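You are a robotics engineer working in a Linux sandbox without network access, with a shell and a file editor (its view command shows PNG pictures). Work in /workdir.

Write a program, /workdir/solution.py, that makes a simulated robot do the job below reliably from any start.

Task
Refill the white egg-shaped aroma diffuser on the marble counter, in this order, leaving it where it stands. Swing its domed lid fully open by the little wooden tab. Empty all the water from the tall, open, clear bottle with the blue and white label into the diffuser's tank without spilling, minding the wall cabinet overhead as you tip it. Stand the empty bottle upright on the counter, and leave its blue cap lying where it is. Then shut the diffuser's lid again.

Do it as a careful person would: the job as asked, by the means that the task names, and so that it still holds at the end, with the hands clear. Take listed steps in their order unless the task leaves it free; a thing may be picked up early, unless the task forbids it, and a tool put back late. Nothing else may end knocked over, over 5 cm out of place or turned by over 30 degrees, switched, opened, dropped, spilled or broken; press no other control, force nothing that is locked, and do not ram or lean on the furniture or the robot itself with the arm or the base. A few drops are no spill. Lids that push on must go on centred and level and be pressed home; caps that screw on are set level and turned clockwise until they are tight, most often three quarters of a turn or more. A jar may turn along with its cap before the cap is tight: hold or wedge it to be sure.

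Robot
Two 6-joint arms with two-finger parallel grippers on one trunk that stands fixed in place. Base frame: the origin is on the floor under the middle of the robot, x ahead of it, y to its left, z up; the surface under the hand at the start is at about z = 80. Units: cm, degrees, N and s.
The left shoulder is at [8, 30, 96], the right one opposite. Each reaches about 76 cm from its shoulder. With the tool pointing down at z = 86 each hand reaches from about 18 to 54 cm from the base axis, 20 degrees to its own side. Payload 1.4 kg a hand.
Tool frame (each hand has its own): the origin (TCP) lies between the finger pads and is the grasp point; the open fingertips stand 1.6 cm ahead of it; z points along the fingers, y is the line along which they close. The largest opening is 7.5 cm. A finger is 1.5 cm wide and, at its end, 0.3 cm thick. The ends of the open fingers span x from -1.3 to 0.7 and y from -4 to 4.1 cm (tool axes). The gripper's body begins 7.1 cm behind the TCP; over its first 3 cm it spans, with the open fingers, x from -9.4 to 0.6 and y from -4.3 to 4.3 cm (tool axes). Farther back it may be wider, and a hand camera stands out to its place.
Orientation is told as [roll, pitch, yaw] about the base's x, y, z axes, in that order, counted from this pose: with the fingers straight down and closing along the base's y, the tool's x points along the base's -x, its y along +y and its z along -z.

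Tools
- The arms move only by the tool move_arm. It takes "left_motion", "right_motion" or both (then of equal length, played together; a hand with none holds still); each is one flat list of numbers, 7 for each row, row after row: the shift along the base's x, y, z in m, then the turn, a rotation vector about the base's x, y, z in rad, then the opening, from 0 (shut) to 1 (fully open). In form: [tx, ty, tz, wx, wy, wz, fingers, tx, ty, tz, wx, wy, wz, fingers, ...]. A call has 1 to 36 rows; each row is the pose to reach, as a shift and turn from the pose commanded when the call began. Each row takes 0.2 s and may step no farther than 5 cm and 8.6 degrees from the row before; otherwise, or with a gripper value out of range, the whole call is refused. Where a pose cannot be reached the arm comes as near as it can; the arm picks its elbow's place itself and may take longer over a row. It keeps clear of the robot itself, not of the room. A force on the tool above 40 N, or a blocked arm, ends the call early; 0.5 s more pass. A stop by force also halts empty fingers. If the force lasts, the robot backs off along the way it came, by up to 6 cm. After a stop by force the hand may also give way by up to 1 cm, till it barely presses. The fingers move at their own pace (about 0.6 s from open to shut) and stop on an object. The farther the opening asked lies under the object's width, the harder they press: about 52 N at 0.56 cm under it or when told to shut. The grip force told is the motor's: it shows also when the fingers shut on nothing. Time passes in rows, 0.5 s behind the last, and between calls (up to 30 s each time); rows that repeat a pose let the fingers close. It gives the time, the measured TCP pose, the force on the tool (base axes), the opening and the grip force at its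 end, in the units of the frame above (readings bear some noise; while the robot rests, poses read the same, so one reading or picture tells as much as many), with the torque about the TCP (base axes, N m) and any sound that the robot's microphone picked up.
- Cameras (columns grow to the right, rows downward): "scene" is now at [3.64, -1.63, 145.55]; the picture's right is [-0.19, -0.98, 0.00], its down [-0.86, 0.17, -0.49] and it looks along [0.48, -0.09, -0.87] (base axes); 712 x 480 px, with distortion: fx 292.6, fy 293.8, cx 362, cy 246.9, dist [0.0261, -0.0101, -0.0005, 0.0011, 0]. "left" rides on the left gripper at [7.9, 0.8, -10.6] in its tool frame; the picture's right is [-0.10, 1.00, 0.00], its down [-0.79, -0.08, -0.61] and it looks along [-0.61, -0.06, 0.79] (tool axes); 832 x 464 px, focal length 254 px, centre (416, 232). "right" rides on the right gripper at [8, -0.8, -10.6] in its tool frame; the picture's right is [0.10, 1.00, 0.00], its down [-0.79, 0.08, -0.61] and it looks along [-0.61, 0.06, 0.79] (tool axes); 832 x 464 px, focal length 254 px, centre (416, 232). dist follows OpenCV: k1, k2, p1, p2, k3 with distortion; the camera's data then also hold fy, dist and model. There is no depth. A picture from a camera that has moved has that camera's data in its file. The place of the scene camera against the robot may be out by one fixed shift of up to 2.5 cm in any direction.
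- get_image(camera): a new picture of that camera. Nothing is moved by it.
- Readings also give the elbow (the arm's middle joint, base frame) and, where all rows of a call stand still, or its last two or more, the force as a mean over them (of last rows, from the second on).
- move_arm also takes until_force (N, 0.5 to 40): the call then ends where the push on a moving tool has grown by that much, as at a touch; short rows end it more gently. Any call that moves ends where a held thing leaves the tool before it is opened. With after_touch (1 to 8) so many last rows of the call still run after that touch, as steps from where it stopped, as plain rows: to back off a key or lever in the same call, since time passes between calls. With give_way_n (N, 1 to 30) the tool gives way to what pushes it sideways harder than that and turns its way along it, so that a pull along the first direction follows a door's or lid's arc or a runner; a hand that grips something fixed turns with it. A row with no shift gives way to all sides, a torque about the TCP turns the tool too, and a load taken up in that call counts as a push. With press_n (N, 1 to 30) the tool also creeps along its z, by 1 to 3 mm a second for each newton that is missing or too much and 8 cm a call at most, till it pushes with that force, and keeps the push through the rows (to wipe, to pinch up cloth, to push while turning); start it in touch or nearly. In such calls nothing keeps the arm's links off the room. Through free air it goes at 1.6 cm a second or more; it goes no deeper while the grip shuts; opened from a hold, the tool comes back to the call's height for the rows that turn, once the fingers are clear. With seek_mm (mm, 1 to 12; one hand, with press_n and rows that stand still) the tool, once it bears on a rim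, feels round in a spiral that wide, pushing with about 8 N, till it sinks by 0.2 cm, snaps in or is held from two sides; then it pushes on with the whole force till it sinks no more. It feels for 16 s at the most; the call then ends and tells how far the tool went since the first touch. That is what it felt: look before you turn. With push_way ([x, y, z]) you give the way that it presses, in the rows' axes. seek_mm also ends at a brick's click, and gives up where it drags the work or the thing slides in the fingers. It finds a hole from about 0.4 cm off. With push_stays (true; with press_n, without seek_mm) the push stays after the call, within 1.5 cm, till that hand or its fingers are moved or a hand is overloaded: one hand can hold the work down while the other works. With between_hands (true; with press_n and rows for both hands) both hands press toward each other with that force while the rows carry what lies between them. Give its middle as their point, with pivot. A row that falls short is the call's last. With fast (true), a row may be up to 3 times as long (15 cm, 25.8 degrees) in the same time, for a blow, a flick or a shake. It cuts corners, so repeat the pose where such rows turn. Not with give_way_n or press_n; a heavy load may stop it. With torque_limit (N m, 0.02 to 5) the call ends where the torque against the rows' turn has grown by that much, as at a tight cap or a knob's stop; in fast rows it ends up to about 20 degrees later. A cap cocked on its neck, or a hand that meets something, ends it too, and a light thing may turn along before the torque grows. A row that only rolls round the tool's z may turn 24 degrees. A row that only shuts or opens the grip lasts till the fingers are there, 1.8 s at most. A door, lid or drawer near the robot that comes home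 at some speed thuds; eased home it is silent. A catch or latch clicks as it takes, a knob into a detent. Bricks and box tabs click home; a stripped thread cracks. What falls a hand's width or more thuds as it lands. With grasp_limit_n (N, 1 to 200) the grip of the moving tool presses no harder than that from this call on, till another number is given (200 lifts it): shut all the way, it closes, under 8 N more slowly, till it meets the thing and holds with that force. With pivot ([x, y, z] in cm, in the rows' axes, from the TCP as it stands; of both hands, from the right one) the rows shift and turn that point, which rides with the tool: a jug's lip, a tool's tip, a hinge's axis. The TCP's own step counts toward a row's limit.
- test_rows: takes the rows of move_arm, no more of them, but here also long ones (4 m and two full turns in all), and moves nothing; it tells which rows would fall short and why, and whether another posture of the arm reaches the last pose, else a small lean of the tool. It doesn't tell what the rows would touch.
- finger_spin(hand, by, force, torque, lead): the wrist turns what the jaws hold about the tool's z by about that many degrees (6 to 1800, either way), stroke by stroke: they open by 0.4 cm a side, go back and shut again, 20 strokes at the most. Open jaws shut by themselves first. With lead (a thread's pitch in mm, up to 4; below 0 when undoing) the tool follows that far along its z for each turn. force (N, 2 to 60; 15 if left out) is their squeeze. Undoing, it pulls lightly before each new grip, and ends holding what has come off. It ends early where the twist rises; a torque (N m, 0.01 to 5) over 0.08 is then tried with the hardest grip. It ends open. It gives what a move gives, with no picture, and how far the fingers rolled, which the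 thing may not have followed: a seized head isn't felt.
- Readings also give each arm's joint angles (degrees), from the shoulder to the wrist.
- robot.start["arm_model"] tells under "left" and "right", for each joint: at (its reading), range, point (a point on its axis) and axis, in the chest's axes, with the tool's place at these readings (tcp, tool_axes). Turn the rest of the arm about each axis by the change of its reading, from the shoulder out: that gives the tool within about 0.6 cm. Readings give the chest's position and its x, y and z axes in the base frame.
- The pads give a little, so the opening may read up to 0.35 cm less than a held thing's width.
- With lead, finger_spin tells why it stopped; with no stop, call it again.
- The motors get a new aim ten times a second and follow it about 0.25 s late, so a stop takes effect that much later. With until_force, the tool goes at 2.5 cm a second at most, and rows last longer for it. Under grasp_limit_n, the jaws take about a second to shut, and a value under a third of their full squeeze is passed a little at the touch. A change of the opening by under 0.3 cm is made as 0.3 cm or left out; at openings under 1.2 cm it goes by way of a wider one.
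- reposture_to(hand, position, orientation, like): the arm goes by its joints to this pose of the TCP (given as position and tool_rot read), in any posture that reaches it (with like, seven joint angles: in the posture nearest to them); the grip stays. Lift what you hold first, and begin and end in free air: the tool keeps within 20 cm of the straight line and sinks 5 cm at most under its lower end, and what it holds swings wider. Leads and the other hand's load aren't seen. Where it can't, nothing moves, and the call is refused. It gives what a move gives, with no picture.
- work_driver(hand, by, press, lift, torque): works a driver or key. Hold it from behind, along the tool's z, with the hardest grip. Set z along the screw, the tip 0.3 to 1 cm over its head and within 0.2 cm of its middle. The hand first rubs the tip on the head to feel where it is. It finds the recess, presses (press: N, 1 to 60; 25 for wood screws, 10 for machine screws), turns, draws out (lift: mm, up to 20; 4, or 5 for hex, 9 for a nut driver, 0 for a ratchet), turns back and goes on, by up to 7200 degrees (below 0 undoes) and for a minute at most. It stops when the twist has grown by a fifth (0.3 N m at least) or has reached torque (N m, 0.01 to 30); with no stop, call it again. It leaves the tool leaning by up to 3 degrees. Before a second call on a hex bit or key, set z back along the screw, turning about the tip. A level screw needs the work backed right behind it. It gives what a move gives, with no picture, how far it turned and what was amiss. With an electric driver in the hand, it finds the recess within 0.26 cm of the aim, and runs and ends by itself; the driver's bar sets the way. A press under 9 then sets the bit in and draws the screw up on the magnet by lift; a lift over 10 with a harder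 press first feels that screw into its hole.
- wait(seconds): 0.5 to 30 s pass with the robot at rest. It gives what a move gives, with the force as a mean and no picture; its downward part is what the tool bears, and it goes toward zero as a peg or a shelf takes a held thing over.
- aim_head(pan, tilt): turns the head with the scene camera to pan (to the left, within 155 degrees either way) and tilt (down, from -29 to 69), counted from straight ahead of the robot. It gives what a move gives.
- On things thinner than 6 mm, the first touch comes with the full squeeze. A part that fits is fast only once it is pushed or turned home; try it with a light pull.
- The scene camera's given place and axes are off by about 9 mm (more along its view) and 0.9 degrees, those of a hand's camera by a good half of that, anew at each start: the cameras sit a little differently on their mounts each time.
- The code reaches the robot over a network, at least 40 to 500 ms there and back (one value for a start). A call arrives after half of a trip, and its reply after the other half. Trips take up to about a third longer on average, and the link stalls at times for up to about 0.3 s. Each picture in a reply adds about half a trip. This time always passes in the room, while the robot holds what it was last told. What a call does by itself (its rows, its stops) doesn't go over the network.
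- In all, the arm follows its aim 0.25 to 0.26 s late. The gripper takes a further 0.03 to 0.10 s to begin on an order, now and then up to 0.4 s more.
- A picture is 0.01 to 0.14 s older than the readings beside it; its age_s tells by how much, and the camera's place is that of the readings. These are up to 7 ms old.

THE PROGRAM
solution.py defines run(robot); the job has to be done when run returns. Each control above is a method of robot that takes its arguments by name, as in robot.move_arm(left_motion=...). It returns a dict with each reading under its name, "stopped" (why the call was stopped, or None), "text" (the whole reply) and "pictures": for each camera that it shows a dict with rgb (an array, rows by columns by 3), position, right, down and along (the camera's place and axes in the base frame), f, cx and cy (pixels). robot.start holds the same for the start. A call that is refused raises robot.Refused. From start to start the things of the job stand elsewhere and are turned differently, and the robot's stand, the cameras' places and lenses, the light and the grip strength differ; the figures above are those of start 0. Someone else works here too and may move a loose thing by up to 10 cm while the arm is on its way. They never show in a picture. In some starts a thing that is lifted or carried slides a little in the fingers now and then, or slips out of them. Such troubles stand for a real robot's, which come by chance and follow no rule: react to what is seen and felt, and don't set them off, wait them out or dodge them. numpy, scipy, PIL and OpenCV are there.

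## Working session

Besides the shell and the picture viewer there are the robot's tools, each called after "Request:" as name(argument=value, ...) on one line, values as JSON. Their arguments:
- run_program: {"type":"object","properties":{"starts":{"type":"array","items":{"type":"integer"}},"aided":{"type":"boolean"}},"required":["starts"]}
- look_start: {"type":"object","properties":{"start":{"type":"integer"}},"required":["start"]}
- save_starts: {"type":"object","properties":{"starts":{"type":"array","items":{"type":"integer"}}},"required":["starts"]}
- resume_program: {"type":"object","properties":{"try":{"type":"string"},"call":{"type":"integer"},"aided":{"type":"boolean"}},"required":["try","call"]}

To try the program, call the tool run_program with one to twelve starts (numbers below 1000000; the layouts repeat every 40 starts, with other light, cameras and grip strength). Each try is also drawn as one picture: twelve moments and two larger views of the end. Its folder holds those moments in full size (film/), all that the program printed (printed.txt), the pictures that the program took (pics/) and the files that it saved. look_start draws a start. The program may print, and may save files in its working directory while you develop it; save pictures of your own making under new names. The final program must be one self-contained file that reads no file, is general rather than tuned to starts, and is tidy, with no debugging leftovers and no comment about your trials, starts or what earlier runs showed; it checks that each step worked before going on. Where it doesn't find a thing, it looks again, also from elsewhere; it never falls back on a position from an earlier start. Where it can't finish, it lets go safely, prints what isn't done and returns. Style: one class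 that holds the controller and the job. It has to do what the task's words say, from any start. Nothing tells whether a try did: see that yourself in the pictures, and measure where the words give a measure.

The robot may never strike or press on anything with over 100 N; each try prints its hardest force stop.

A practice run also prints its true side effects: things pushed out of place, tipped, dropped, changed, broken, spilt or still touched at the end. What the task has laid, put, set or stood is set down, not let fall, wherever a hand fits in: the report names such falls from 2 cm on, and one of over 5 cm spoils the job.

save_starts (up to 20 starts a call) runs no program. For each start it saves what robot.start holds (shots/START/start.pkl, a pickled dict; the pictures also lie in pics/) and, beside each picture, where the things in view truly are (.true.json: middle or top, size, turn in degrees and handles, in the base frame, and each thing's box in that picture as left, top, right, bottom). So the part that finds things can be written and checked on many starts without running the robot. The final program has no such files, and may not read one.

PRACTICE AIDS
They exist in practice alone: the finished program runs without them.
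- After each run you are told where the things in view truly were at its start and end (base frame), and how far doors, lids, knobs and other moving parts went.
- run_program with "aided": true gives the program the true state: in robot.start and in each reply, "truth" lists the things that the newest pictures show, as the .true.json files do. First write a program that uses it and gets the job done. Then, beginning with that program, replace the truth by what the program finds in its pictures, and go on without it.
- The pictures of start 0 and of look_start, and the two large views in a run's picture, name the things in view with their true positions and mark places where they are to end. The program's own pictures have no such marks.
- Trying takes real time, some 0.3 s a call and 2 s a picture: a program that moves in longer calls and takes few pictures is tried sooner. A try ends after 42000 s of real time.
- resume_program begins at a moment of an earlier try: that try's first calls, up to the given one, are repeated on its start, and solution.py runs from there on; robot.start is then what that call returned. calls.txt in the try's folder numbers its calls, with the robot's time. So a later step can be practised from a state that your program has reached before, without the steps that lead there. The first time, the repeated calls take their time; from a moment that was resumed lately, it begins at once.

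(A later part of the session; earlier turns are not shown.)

```bash
cd /workdir; cat src/40_job.py; cat dev/x_common.py dev/x3.py
```

```text
    # ------------------------------------------------------------------ getting about and looking

    def go(self, hand, goal, watching=()):
        """Take an empty hand to a posture, looking on the way whether some things have stayed put."""
        if np.abs(goal - self.joints[hand]).max() < 2 * DEG:
            return
        path = self.route(hand, self.joints[hand], goal, np.full(6, 14 * DEG))
        near = np.argmax([self.apart(hand, q, goal) < 10 for q in path]) if watching else 0
        if near:
            self.follow(hand, path[:near])
            for name in watching:
                self.confirm(name, "scene", hand, needed=False)
        self.follow(hand, path[near:])

    def withdraw(self, hand, rest=REST):
        """Get an empty hand out from among the things and back to its rest."""
        q = self.joints[hand]
        if self.gaps(hand, q) < 1:
            self.follow(hand, self.shifted(hand, q, self.way_out(hand, q)), 4.0)
        self.go(hand, rest)
        self.grip(hand, 0)

    def draw_back(self):
        """Learn enough of the room to leave the start, and lift the hands off the counter."""
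        self.read(self.robot.aim_head(pan=LOOKS[0][0], tilt=LOOKS[0][1]))
        view = self.view("scene")
        self.search_walls(view)
        for name in THINGS:
            self.search(view, name)
        for hand in HANDS:
            arm = forward(hand, self.joints[hand])
            self.follow(hand, self.joints[hand] - [0, 9 / np.linalg.norm(arm.tcp - arm.shoulder), 0, 0, 0, 0])
            self.grip(hand, 0)

    def locate(self, name, views):
        """Find a thing in any of some pictures, where it was or elsewhere."""
        return any(find(view, name) for view in views for find in (self.track, self.search))

    def survey(self):
        """With the hands at rest, find the diffuser, its lid's angle, the bottle, the walls and all else that stands about."""
        pan, tilt, turned = LOOKS[self.setbacks % len(LOOKS)]
        for hand in HANDS:
            self.withdraw(hand, REST + np.radians(turned))
        self.read(self.robot.aim_head(pan=pan, tilt=tilt))
        views = [self.view(camera) for camera in CAMERAS]
        for name in THINGS:
            self.unseen[name] = 0 if self.locate(name, views) else self.unseen[name] + 1
            done_without = name == "bottle" and self.emptied and self.unseen[name] >= len(LOOKS)
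            if self.unseen[name] and not done_without:
                raise Trouble(f"the {name} is not to be seen")
        self.search_walls(views[0])
        doubts = self.cov.copy()
        for view in views[1:]:
            self.track(view, "diffuser")
        self.cov = doubts
        seen = self.search_lid(views)
        for view in views:
            self.track(view, "diffuser")
        self.map_clutter(views)
        self.note("survey", "right")
        if not seen:
            raise Trouble("the lid's tab is not to be seen")

    def confirm(self, name, *cameras, needed=True):
        """Make sure, by the first camera that shows it, that a thing is still where it was.

        Unless a sight of it is needed, a thing that is hidden from all of them passes too.
        """
        place, views = getattr(self, name)()[0], []
        for camera in cameras:
            views.append(self.view(camera))
            if self.track(views[-1], name):
                if np.linalg.norm(getattr(self, name)()[0] - place) < 2:
                    return
                break
        else:
            if not needed and all(self.hides(view, name) for view in views):
                return
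            any(self.search(view, name) for view in views + [self.view("scene")])
        raise Trouble(f"the {name} is not where it was")

    def close_in(self, hand, name, posture, tolerance):
        """Go to a posture that hangs on where a thing is, looking at the thing till the hand is there."""
        for _ in range(2):
            self.follow(hand, posture(), 4.0)
            self.settle(hand, posture())
            self.confirm(name, hand, "scene", OTHER[hand], needed=False)
            self.note("close in", hand, 0, posture())
            if self.miss(hand, posture()) < tolerance:
                return

    # ------------------------------------------------------------------ the lid

    def swing_lid(self, start, end, clearance, press):
        """Push the lid with the fingertips, from some cm clear of it at one angle to some cm beyond the touch at another."""
        plan = self.plan_swing(start, end)
        hand, present = plan.hand, self.get("lid")[0]
        self.note("plan", plan)
        if plan.cost > FEASIBLE:
            raise Trouble("the lid is out of reach")

        def ready(angle=start):
            return self.swing_postures(plan, [angle], -clearance)[0]

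        self.grip(hand, plan.opening)
        near, far = self.way_out(hand, ready())
        self.go(hand, self.shifted(hand, ready(), far), THINGS)
        self.confirm("diffuser", hand, "scene", OTHER[hand])
        self.close_in(hand, "diffuser", lambda: self.shifted(hand, ready(), near), 0.4)
        self.close_in(hand, "diffuser", ready, 0.22)
        self.lid_touched = True
        self.loosen("diffuser", 0.25 * NUDGE["diffuser"])
        for last, angle in zip(plan.angles, plan.angles[1:]):
            path = self.swing_postures(plan, [(last + angle) / 2, angle])
            self.push(hand, path, 4, 4.0 if angle else 1.0)
            if plan.way * (angle - present) > 0 and not self.lid_follows([self.view(camera) for camera in CAMERAS], angle, plan.way):
                self.stops[hand].append(path[-1])
                raise Trouble("the fingertips came off the lid")
        self.push(hand, self.swing_postures(plan, [end, end], [0, press]), 2, 1.5)
        self.follow(hand, ready(end), 4.0)
        self.follow(hand, self.shifted(hand, ready(end), self.way_out(hand, ready(end))), 4.0)

    def open_lid(self):
        """Lift the lid by its tab; if it is ajar, the fingertips go in well under it."""
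        self.swing_lid(max(self.get("lid")[0] - 18 * DEG, 0), min(self.fully_open() + 3 * DEG, LID_OPEN), 0.5, 0.4)

    def shut_lid(self):
        """Ease the lid home; one that was left just ajar is pressed harder."""
        angle = self.get("lid")[0]
        self.swing_lid(angle, 0.0, 0.6, 0.8 if angle > 20 * DEG else 2.0)

    # ------------------------------------------------------------------ the bottle

    def take_bottle(self):
        """Take the bottle with the hand and grip that also suit the pour, and lift it."""
        best = SimpleNamespace(cost=FEASIBLE, hand=None)
        for hand in HANDS:
            for held in map(self.held_by, GRIPS):
                (cost,), (approach,) = self.standing_costs(hand, held, self.bottle()[0][None, :2])
                if cost + 1 < best.cost:
                    pour_cost = self.plan_pour(hand, held).cost
                    if cost + pour_cost < best.cost:
                        best = SimpleNamespace(cost=cost + pour_cost, hand=hand, held=held, approach=approach)
                        self.pour_cost = pour_cost
        self.note("plan", best)
        if best.hand is None:
            raise Trouble("no hand can both take and pour the bottle")
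        hand, (heading, length, _) = best.hand, best.approach
        self.grip(hand, FULL_OPENING)
        self.go(hand, self.beside(hand, best.held, self.bottle()[0], best.approach, 1), ("bottle",))
        self.confirm("bottle", hand, "scene")
        for share, tolerance in ((3.9 / length, 0.4), (0, 0.35)):
            self.close_in(hand, "bottle", lambda: self.beside(hand, best.held, self.bottle()[0], best.approach, share), tolerance)
        self.grip(hand, 0, grasp_limit_n=SQUEEZE)
        self.read(self.robot.wait(seconds=0.5))
        tcp, tool = self.tool(hand)
        self.home = self.bottle()[0]
        self.holder, self.grip_axes = hand, tool.T @ about(2, heading)
        self.reset("bottle", [*((self.home - tcp) @ tool), 0, 0], [0.3, 0.3, 0.3, 2 * DEG, 2 * DEG])
        self.check_hold()
        self.lift_to(self.home + LIFT * UP, heading)
        self.check_hold()
        self.note("lifted", hand)

    def check_hold(self):
        """Make sure that the bottle is in the fingers, and tell whether a camera sees how it sits there."""
        hand = self.holder
        if abs(self.width[hand] - 2 * BOTTLE_RADIUS) > 1.5:
            self.let_go()
            raise Trouble("the bottle is not in the fingers")
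        self.loosen("bottle", 0.2 * SLIP)
        return any(self.track(self.view(camera), "bottle") for camera in (hand, "scene", OTHER[hand]))

    def let_go(self):
        hand, place = self.holder, self.bottle()[0]
        self.holder = None
        self.reset("bottle", [*place[:2], 0, 0, 0], np.multiply(BOTTLE_SPREAD, [0.2, 0.2, 1, 1, 1]))
        self.grip(hand, FULL_OPENING)
        self.sag[hand] = np.zeros(6)

    def lift_to(self, foot, heading, settle=True):
        """Raise or lower the bottle, upright, on a straight line."""
        hand = self.holder
        path = self.holding(hand, self.bottle_in_hand(), np.linspace(self.bottle()[0], foot, 4)[1:], about(2, heading))
        self.follow(hand, path, 3.0)
        if settle:
            self.settle(hand, path[-1], 0.25)

    def carry(self, foot, heading):
        """Take the bottle, upright, to a place."""
        hand, held, (start, axes) = self.holder, self.bottle_in_hand(), self.bottle()
        path = self.route(hand, np.r_[start, math.atan2(axes[1, 0], axes[0, 0])], np.r_[foot, heading], [5, 5, 4, 0.25],
                          lambda p: self.holding(hand, held, p[..., :3], about(2, p[..., 3])))
        self.follow(hand, path, 8.0)
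        self.check_hold()

    def pour(self):
        """Tip the bottle over the tank, stage by stage, till it has drained, and right it again."""
        hand = self.holder
        seen = self.check_hold()
        plan = self.plan_pour(hand, self.bottle_in_hand())
        self.note("plan", plan)
        if not seen or plan.cost > min(1.5 * self.pour_cost + 4 + 2 * self.setbacks, FEASIBLE):
            self.stand_bottle()
            raise Trouble("the bottle can't be poured as it is held")

        def postures(tilts):
            at = np.interp(tilts, POUR[:, 0], np.linspace(0, 1, len(POUR)))
            return self.pour_postures(hand, self.bottle_in_hand(), along(POUR, at), along(plan.choices, at))

        arm, reached = self.arm(hand, postures([0])[0]), 0.0
        self.carry(arm.tcp + arm.axes @ self.bottle_in_hand()[0], plan.choices[0, 0])
        self.confirm("diffuser", hand, "scene", OTHER[hand])
        try:
            for tilt in DRY_TILTS:
                self.follow(hand, postures(np.linspace(reached, tilt, 11)[1:]), 6.0)
                reached = tilt
                if not self.check_hold():
                    raise Trouble("the bottle sits differently in the fingers")
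                self.confirm("diffuser", "scene", OTHER[hand], hand, needed=False)
                self.settle(hand, postures([tilt])[0], 0.4)
                self.note("pour", hand, tilt / DEG, postures([tilt])[0])
            self.note_sag(hand)
            self.lead(hand, postures(WET_TILTS))
            self.read(self.robot.wait(seconds=3))
            self.note("pour", hand, 127, postures(WET_TILTS)[-1])
            self.emptied = self.check_hold() and self.bottle_tilt() > DRAINED
        finally:
            if self.holder:
                self.follow(hand, postures(np.linspace(self.bottle_tilt(), 0, 41)), 9.0)

    def stand_bottle(self):
        """Set the bottle down upright, where it stood or else on the nearest free spot, and draw the fingers off it."""
        hand = self.holder
        self.check_hold()
        foot, approach = self.choose_spot(hand)
        heading = approach[0]
        self.carry(foot + LIFT * UP, heading)
        self.lift_to(foot + 1.2 * UP, heading)
        self.check_hold()
        self.lift_to(foot - 0.4 * UP, heading, settle=False)
        self.note("down", hand)
        held = self.bottle_in_hand()
        self.let_go()
        self.follow(hand, self.beside(hand, held, self.bottle()[0], approach, [0.25, 0.5, 0.75, 1]), 4.0)
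        self.confirm("bottle", hand, "scene")
        self.note("stood", hand)

    def choose_spot(self, hand):
        places = self.home[:2] + grid(*[np.arange(-18, 19, 3.0)] * 2).reshape(-1, 2)
        balls = np.column_stack([places, np.full(len(places), COUNTER)])[:, None] + BOTTLE_BALLS[:, :3]
        plan = self.plan_swing(LID_OPEN, 0.0, bottle=False)
        centres, radii = self.spheres(self.arm(plan.hand, self.swing_postures(plan, plan.angles)), plan.opening)
        sweep = (np.linalg.norm(balls[:, :, None, None] - centres, axis=-1) - radii).min((2, 3))
        room = (np.minimum(self.from_clutter(balls) + 2, self.from_diffuser(balls)) - BOTTLE_BALLS[:, 3]).min(1)
        room = np.minimum(room, places[:, 0] - self.get("wall")[0] + COUNTER_DEPTH - BOTTLE_RADIUS + 2)
        costs, approaches = self.standing_costs(hand, self.bottle_in_hand(), places)
        away = np.linalg.norm(places - self.home[:2], axis=1)
        costs += shortfall(room - 1, 3.0) + 2 * np.maximum(4 - (sweep - BOTTLE_BALLS[:, 3]).min(1), 0) ** 2 + 0.3 * away + 3 * (away > 0)
        best = np.argmin(costs)
        return np.r_[places[best], COUNTER], approaches[best]

    # ------------------------------------------------------------------ the job

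    def next_step(self):
        angle = self.get("lid")[0]
        if self.holder:
            return self.stand_bottle if self.emptied else self.pour
        if not self.emptied:
            return self.take_bottle if angle > self.fully_open() - OPEN_WITHIN else self.open_lid
        return self.shut_lid if angle > SHUT_WITHIN else None

    def refill(self):
        """Take step after step, each chosen by what is seen, till the job is done or has failed too often."""
        self.attempt(self.draw_back)
        for _ in range(MOST_STEPS):
            if self.holder or self.attempt(self.survey):
                step = self.next_step()
                if step is None:
                    break
                self.attempt(step)
        else:
            self.give_up()
        self.report()

    def attempt(self, step, *arguments):
        try:
            step(*arguments)
            return True
        except (Trouble, self.robot.Refused) as trouble:
            print(f"Setback: {trouble}.")
            self.note("setback", trouble)
            self.setbacks += 1
            return False

    def give_up(self):
        """Put down what is held, clear the hands away and see how things stand."""
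        for _ in range(3):
            if self.holder:
                self.attempt(self.stand_bottle)
        if not self.holder:
            self.attempt(self.survey)

    def report(self):
        undone = [text for text, still in (("the bottle is not emptied", not self.emptied),
                                           ("the bottle is not seen standing", self.holder or self.unseen["bottle"]),
                                           ("the diffuser is not to be seen", self.unseen["diffuser"]),
                                           ("the lid is not shut", self.get("lid")[0] > SHUT_WITHIN)) if still]
        print(f"Not done: {', '.join(undone)}." if undone else "The diffuser is refilled and shut, and the bottle stands on the counter.")


import pickle
np.set_printoptions(precision=2, suppress=True, linewidth=170)
class Rec:
    def __init__(s, robot): s.r=robot; s.start=robot.start; s.Refused=robot.Refused; s.log=[('start',{},robot.start)]; s.T={}; s.take(robot.start); s.last=robot.start; s.i=0
    def take(s,rep):
        for t in rep.get('truth',[]): s.T[t['name']]=t
    def __getattr__(s,n):
        f=getattr(s.r,n)
        def g(**kw):
            rep=f(**kw); s.log.append((n,kw,rep)); s.take(rep); s.i+=1
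            if 'clock' in rep: s.last=rep
            if rep.get('stopped'): print('  STOPPED',s.i,n,rep['stopped'])
            if 'leant' in rep['text'] or 'out of reach' in rep['text']: print('  TEXT',s.i,rep['text'][:200])
            return rep
        return g
    def save(s): pickle.dump([(n,k,dict(r,pictures={c:{a:b for a,b in p.items() if a!='rgb'} for c,p in (r.get('pictures') or {}).items()})) for n,k,r in s.log],open('log.pkl','wb'))
class Dev(DiffuserRefill):
    log=[]; hook=None
    def say(j,*a): j.log.append('[%d] '%getattr(j.robot,'i',0)+' '.join(map(str,a)))
    def note(j,tag,*a):
        rb=j.robot; T=rb.T
        if j.hook: j.hook(tag,*a)
        if tag in('mask','map'): return
        if tag=='behind': j.log[-1]+=' seen %.0f %.2f true %s'%(a[1][a[2].argmax()]/DEG,a[2].max(),T.get('aroma diffuser lid',{}).get('now')); return
        if tag=='setback': return j.say('SETBACK',a[0])
        if tag=='lid search':
            p,s,b=a; return j.say(tag,(p[b]/DEG).round(),'%.2f'%s[b])
        if tag in('track','search'):
            v,name,f=a; return j.say(tag,v.camera,name,'%d/%d'%(f.found[name],f.due[name]),'tab %d/%d'%(f.found['tab'],f.due['tab']),'' if j.shows(f,name) else 'NO')
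        if tag=='plan':
            p=a[0]; return j.say(tag,getattr(p,'hand',''),*((p.spot,p.finger) if hasattr(p,'spot') else ()),'%.1f'%p.cost,(p.turns[[0,-1]]/DEG).round().tolist() if hasattr(p,'turns') else (p.choices[[0,7,8,9,11]]/[DEG,DEG,1,1]).round(1).tolist() if hasattr(p,'choices') else (p.held[0].round(1),(p.approach/[DEG,1,1]).round(1).tolist()) if p.hand else '')
        h,val,goal=(list(a)+[0,None])[:3] if len(a)==1 else a
        f,A=j.bottle(); lag='' if goal is None else 'miss %s'%(forward(h,j.joints[h]).tcp-forward(h,goal).tcp).round(1)
        D=T.get('aroma diffuser',{}); B=T.get('distilled water bottle',{})
        j.say(tag,h[0],'%.0f'%val,'lid',T.get('aroma diffuser lid',{}).get('now'),'/%.0f'%(j.get('lid')[0]/DEG),'D',D.get('centre'),D.get('tilt'),'/',j.diffuser()[0][:2].round(1),
              'B',B.get('centre'),B.get('tilt'),'/',(f+9.4*A[:,2]).round(1),'%.0f'%(math.acos(min(A[2,2],1))/DEG),'w',j.width[h],lag,'sag%.1f'%np.abs(j.sag[h]/DEG).max(),'wall %.1f %.1f'%(j.get('wall')[0],j.side_wall) if tag=='survey' else '')
def run(robot):
    rb=Rec(robot); j=Dev(rb); j.log=[]
    try: j.refill()
    finally: rb.save(); open('notes.txt','w').write('\n'.join(j.log)+'\n')
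```

```bash
cd /workdir; cp -r src src_032; cat dev/ed.py; cat dev/k1.py; awk 'length>120' src/*.py | wc -l; awk 'length>130' src/*.py | wc -l; grep -n "\.good\|\.model\|'tab'" dev/*.py | grep -v core.py | head -20; python -c "import pyflakes" ; python -c "import pycodestyle"
```

```text
def sub(path, old, new):
    s=open('/workdir/src/'+path).read()
    assert s.count(old)==1, (path, s.count(old), old[:70])
    open('/workdir/src/'+path,'w').write(s.replace(old,new))
H,V,M,P,J='00_head.py','10_vision.py','20_motion.py','30_plan.py','40_job.py'
def cut(path, a, b, new):
    s=open('/workdir/src/'+path).read()
    assert s.count(a)==1,(s.count(a),a); i=s.index(a); k=s.index(b,i) if b else len(s)
    open('/workdir/src/'+path,'w').write(s[:i]+new+s[k:])
"the job's flow on an ideal arm with ideal eyes"
from off import *
import io,contextlib
class Kin:
    Refused=type('Refused',(Exception,),{})
    def __init__(s,j): s.j=j; s.q={h:REST.copy() for h in HANDS}; s.w={h:0 for h in HANDS}; s.t=0; s.gap={}; s.step=''
    def rep(s):
        r=dict(stopped=None,text='')
        for h in HANDS:
            a=forward(h,s.q[h]); r.update({h+'_position':a.tcp,h+'_tool_rot':Rotation.from_matrix(a.axes@TOOL_DOWN).as_euler('xyz',degrees=True),h+'_joint angles':np.insert(s.q[h]/DEG,2,0),h+'_gripper_width':s.w[h],h+'_contact_force':[0,0,0]})
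        return r
    def wait(s,**k): return s.rep()
    aim_head=wait
    def move_arm(s,**k):
        h='left' if 'left_motion' in k else 'right'; R=np.reshape(k[h+'_motion'],(-1,7)); a=forward(h,s.j.command[h]); s.t+=.2*len(R)+.8
        Z=np.vstack([np.zeros(7),R]); M=turn(Z[:,3:6])
        if np.linalg.norm(np.diff(Z[:,:3],axis=0),axis=1).max()>.05 or np.linalg.norm(turn_vector(M[1:]@M[:-1].transpose(0,2,1)),axis=1).max()>8.6*DEG: raise s.Refused('step too long')
        for q in inverse(h,a.tcp+100*R[:,:3],turn(R[:,3:6])@a.axes):
            s.q[h]=np.clip(s.q[h],q-friction(q),q+friction(q)); j=s.j
            c,r=j.spheres(forward(h,s.q[h]),6.8 if j.holder==h else 7.5*R[-1,6],j.bottle_in_hand() if j.holder==h else None)
            import inspect; st=[f.f_code.co_name for f in iter(lambda f=[inspect.currentframe()]:(f.__setitem__(0,f[0].f_back),f[0])[1],None)]
            where='/'.join(n[:5] for n in st[::-1] if n in('draw_back','survey','open_lid','shut_lid','take_bottle','pour','stand_bottle','go','carry','close_in','push'))
            G=dict(clut=j.from_clutter(c)-r,wall=j.get('wall')[0]+.8-c[:,0]-r,cnt=c[:,2]-80-r+1.9*(np.arange(len(r))>45))
            if not j.holder: G['BOT']=(j.from_bottle(c)-r)+9*((np.arange(len(r))<31)&('take_' in where and 'go' not in where or 'stand' in where))-.7
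            if 'go' in where or 'carry' in where: G['dif']=j.from_diffuser(c)-r
            for n,g in G.items():
                if g.min()<s.gap.get(n,(0.1,))[0]: s.gap[n]=(g.min(),g.argmin(),where)
        s.w[h]=6.5 if 'grasp_limit_n' in k or s.j.holder==h else 7.5*R[-1,6]
        return s.rep()
for s in map(int,sys.argv[1:]):
    j,T=ideal(s); j.robot=Kin(j); t=time.process_time(); o=[]
    for h in HANDS: j.command[h]=REST.copy(); j.opening[h]=0
    j.view=lambda *a:None; j.track=j.search=j.search_lid=j.search_walls=j.map_clutter=lambda *a:True
    j.lid_follows=lambda v,a,w:(j.reset('lid',a,[1]),True)[1]
    j.note=lambda tag,*a:o.append('%s%s %.1f'%(getattr(a[0],'hand','p')[0],'%+d'%a[0].finger if getattr(a[0],'finger',0) else '',a[0].cost)) if tag=='plan' else o.append('moved %.0f'%np.linalg.norm(j.bottle()[0]-j.home)) if tag=='stood' else None
    f=io.StringIO()
    with contextlib.redirect_stdout(f): j.refill()
    print(s,', '.join(o),'| %ds+%ds'%(j.robot.t,time.process_time()-t),' '.join('%s %.1f/%d %s'%(n,*v) for n,v in j.robot.gap.items()),f.getvalue().replace('The diffuser is refilled and shut, and the bottle stands on the counter.','OK').replace('\n',' '),flush=True)
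42
15
dev/o1.py:9:      j.get('diffuser')[:2]-T['aroma diffuser']['centre'][:2],'%d'%wrap(j.get('diffuser')[5]/DEG-T['aroma diffuser']['yaw']+90),j.get('bottle')[:2]-T['distilled water bottle']['centre'][:2],np.array([r.share[k] for k in('diffuser','tab','bottle','tiles')]),'%.1fs'%(time.time()-t0))
dev/o2.py:17:              'sh',np.array([r.share[k] for k in('diffuser','tab','bottle','tiles','fingers')]),'innov',rel(r.state)-rel(before),'%.1fs'%(time.time()-t0))
dev/o4.py:24:        j.joints=jo; px,n=j.normals(v,r.model,r.state); sh,f=j.find_edges(v,r.model,px,n,10); m=(r.model.name=='dome')&f
dev/off.py:15:    for u,g in zip(j.drawn(v,r.model,r.state),r.good): cv2.circle(im,tuple(((u+.5)*sc-.5).round().astype(int).tolist()),1,(0,255,0) if g else (0,0,255),-1)
dev/rep.py:25:    for u,g in zip(j.drawn(v,r.model,r.state),r.good): cv2.circle(im,tuple(((u+.5)*sc-.5).round().astype(int).tolist()),1,(0,255,0) if g else (0,0,255),-1)
dev/x3.py:13:            v,name,f=a; return j.say(tag,v.camera,name,'%d/%d'%(f.found[name],f.due[name]),'tab %d/%d'%(f.found['tab'],f.due['tab']),'' if j.shows(f,name) else 'NO')Traceback (most recent call last):
  File "<string>", line 1, in <module>
    import pyflakes
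ModuleNotFoundError: No module named 'pyflakes'
Traceback (most recent call last):
  File "<string>", line 1, in <module>
    import pycodestyle
ModuleNotFoundError: No module named 'pycodestyle'
```

```bash
cd /workdir; awk 'length>120 {print FILENAME":"FNR": "$0}' src/*.py; python --version
```

```text
src/00_head.py:53:                          [-2.3, 0.35, -1.5, 0.6], [0.2, 0.35, -1.5, 0.6], [-3.3, 0.6, -3.2, 0.9], [-0.1, 0.7, -3.2, 1.0],
src/00_head.py:85: BOTTLE_BALLS = np.array([[0, 0, z, r] for z, r in ((2.4, 3.8), (5.5, 3.7), (8.5, 3.7), (11.5, 3.7), (15, 2.7), (17.6, 1.8))])
src/00_head.py:99: POUR = np.array([[0, 11, 12, 0, 0.1, 0.5], [15, 8.7, 10.8, 0, 0.1, 0.5], [30, 6.2, 8.7, 0, 0.1, 0.5], [44, 4.0, 6.5, 0, 0.1, 0.5],
src/00_head.py:107: WET_TILTS = np.radians(np.r_[69, 71, np.linspace(73.5, 104, 13), np.linspace(105.5, 112, 6), np.linspace(113.6, 129, 11)])
src/10_vision.py:131:             x, y = (x * gain + 2 * p1 * x * y + p2 * (rr + 2 * x * x), y * gain + p1 * (rr + 2 * y * y) + 2 * p2 * x * y)
src/10_vision.py:154:         frames = {"diffuser": (body[0], body[1] @ unturned), "lid": (lid[0], lid[1] @ unturned), "tab": lid, "bottle": self.bottle(x),
src/10_vision.py:185:             found.append((np.full(keep.sum(), frame), points[keep], directions[keep], np.broadcast_to(kind, len(points))[keep]))
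src/10_vision.py:193:             add("diffuser", points, directions, COOLER, self.depth_inside(hulls["body"], pixels_of("diffuser", points)) < -3)
src/10_vision.py:207:             for radius, height, count, kind in ((BOTTLE_RADIUS, BAND_LOW, 48, COOLER), (BOTTLE_RADIUS, BAND_HIGH, 48, WARMER),
src/10_vision.py:208:                                                 (BOTTLE_RADIUS, LABEL_TOP, 48, BLUE_LINE), (NECK_RADIUS, NECK_RING, 24, BLUE_LINE)):
src/10_vision.py:257:                 for corners in [PALM_HULL] + [(FINGER_HULL + [0, self.width[hand] / 2, 0]) * [1, s, 1] for s in (1, -1)]:
src/10_vision.py:330:         """Fit the outlines of some things to a picture. Returns the new state, and how much of each outline was found."""
src/10_vision.py:360:         groups = {"diffuser": np.isin(model.frame, ("diffuser", "lid", "tab")), "bottle": model.frame == "bottle", "tab": model.frame == "tab"}
src/10_vision.py:372:         return (self.in_picture(view, self.drawn(view, model, self.state)) & (model.kind != ANY_EDGE) & (model.frame != "tab")).sum() < 20
src/10_vision.py:443:         """For some frames of the lid, how much the pictures speak for a small wooden patch at the tab, or against it."""
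src/10_vision.py:447:             world = origins[:, None] + (TAB_MIDDLE + [[0.3, 0, 0], [0.3, 0.6, 0], [0.3, -0.6, 0]]) @ np.swapaxes(axes, 1, 2)
src/10_vision.py:467:             colour = sum(np.abs(self.sample(channel, dome) - np.median(self.sample(channel, body))) for channel in (view.warmth, view.green))
src/10_vision.py:490:         best = np.argmax(evidence - self.dome_doubt(views, origins, swung) - 0.4 * self.lid_touched * np.minimum(np.abs(turns), 1))
src/10_vision.py:539:                  (("diffuser", FOOT_PROFILE), ("diffuser", BODY_PROFILE), ("lid", DOME_PROFILE + [0.8, 0.3]), ("bottle", BOTTLE_PROFILE))]
src/10_vision.py:551:         """The distance from where cords may hang: under the diffuser's, were it taut round the body, and its neighbour's."""
src/20_motion.py:18:             rows = np.column_stack([(aim.tcp - start.tcp) / 100, turns, np.full(len(path), self.opening[hand] / FULL_OPENING)])
src/20_motion.py:56:         self.lead(hand, along(path, np.interp(np.cumsum(pace) / pace.sum() * reach[-1], reach, np.linspace(0, 1, len(path)))))
src/20_motion.py:76:         self.sag[hand] = np.clip(self.sag[hand], self.command[hand] - q - friction(q), self.command[hand] - q + friction(q))
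src/30_plan.py:32:         return np.minimum.reduce([profile_distance(FOOT_PROFILE, body), profile_distance(BODY_PROFILE, body), self.from_lid(points, angle)])
src/30_plan.py:113:             outside = np.maximum(points[..., 0] + tip[:, :1] - TAB_MIDDLE[0] - TAB_HALF[0], np.abs(points[..., 1]) - TAB_HALF[1])
src/30_plan.py:128:         """Where in the lid's frame each set of fingertip points bears on a spot of the dome, and how doubtful that is."""
src/30_plan.py:136:         """For each set of tool axes, the TCP at which the fingertips bear on the lid as planned, and how doubtful that is."""
src/30_plan.py:154:             costs[able] = (3 * doubt ** 2 + 1000 * (doubt > 2.2) + (np.linalg.norm(tcp - ARM_BASE[hand], axis=1) / 70) ** 3
src/30_plan.py:168:                                        opening=abs(finger) * FULL_OPENING, tip=FINGERTIP + [0, finger * FULL_OPENING / 2, 0])
src/30_plan.py:198:         """The shifts, by two straight legs, that best get the fingers clear of the diffuser and the arm of the standing bottle."""
src/30_plan.py:208:             strain = self.strain(hand, self.shifted(hand, q, shifts), swinging=self.get("lid")[0], bottle=clear_of_bottle)
src/30_plan.py:232:         """The postures that lie that share of an approach (heading, length, rise) short of holding an upright bottle."""
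src/30_plan.py:241:         cost = sum(self.strain(hand, self.beside(hand, held, feet + lift * UP, approaches, share), width=FULL_OPENING, bottle=False)
src/30_plan.py:260:             risk = choices[..., 2] * (1 + 0.2 * choices[..., 2]) + choices[..., 3] ** 2 + 0.4 * np.cos(choices[..., 1]) ** 2
src/30_plan.py:262:                 hand, self.pour_postures(hand, held, stage, choices), least=stage[5], width=2 * BOTTLE_RADIUS, held=held, pouring=True)
src/30_plan.py:267:         path = smoothed(choices[tuple(cells.T)], lambda path: np.mean([costs(stage, one[None]) for stage, one in zip(POUR, path)]))
src/40_job.py:41:         """With the hands at rest, find the diffuser, its lid's angle, the bottle, the walls and all else that stands about."""
src/40_job.py:96:         """Push the lid with the fingertips, from some cm clear of it at one angle to some cm beyond the touch at another."""
src/40_job.py:117:             if plan.way * (angle - present) > 0 and not self.lid_follows([self.view(camera) for camera in CAMERAS], angle, plan.way):
src/40_job.py:154:             self.close_in(hand, "bottle", lambda: self.beside(hand, best.held, self.bottle()[0], best.approach, share), tolerance)
src/40_job.py:260:         costs += shortfall(room - 1, 3.0) + 2 * np.maximum(4 - (sweep - BOTTLE_BALLS[:, 3]).min(1), 0) ** 2 + 0.3 * away + 3 * (away > 0)
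src/40_job.py:310:         print(f"Not done: {', '.join(undone)}." if undone else "The diffuser is refilled and shut, and the bottle stands on the counter.")
Python 3.13.15
```

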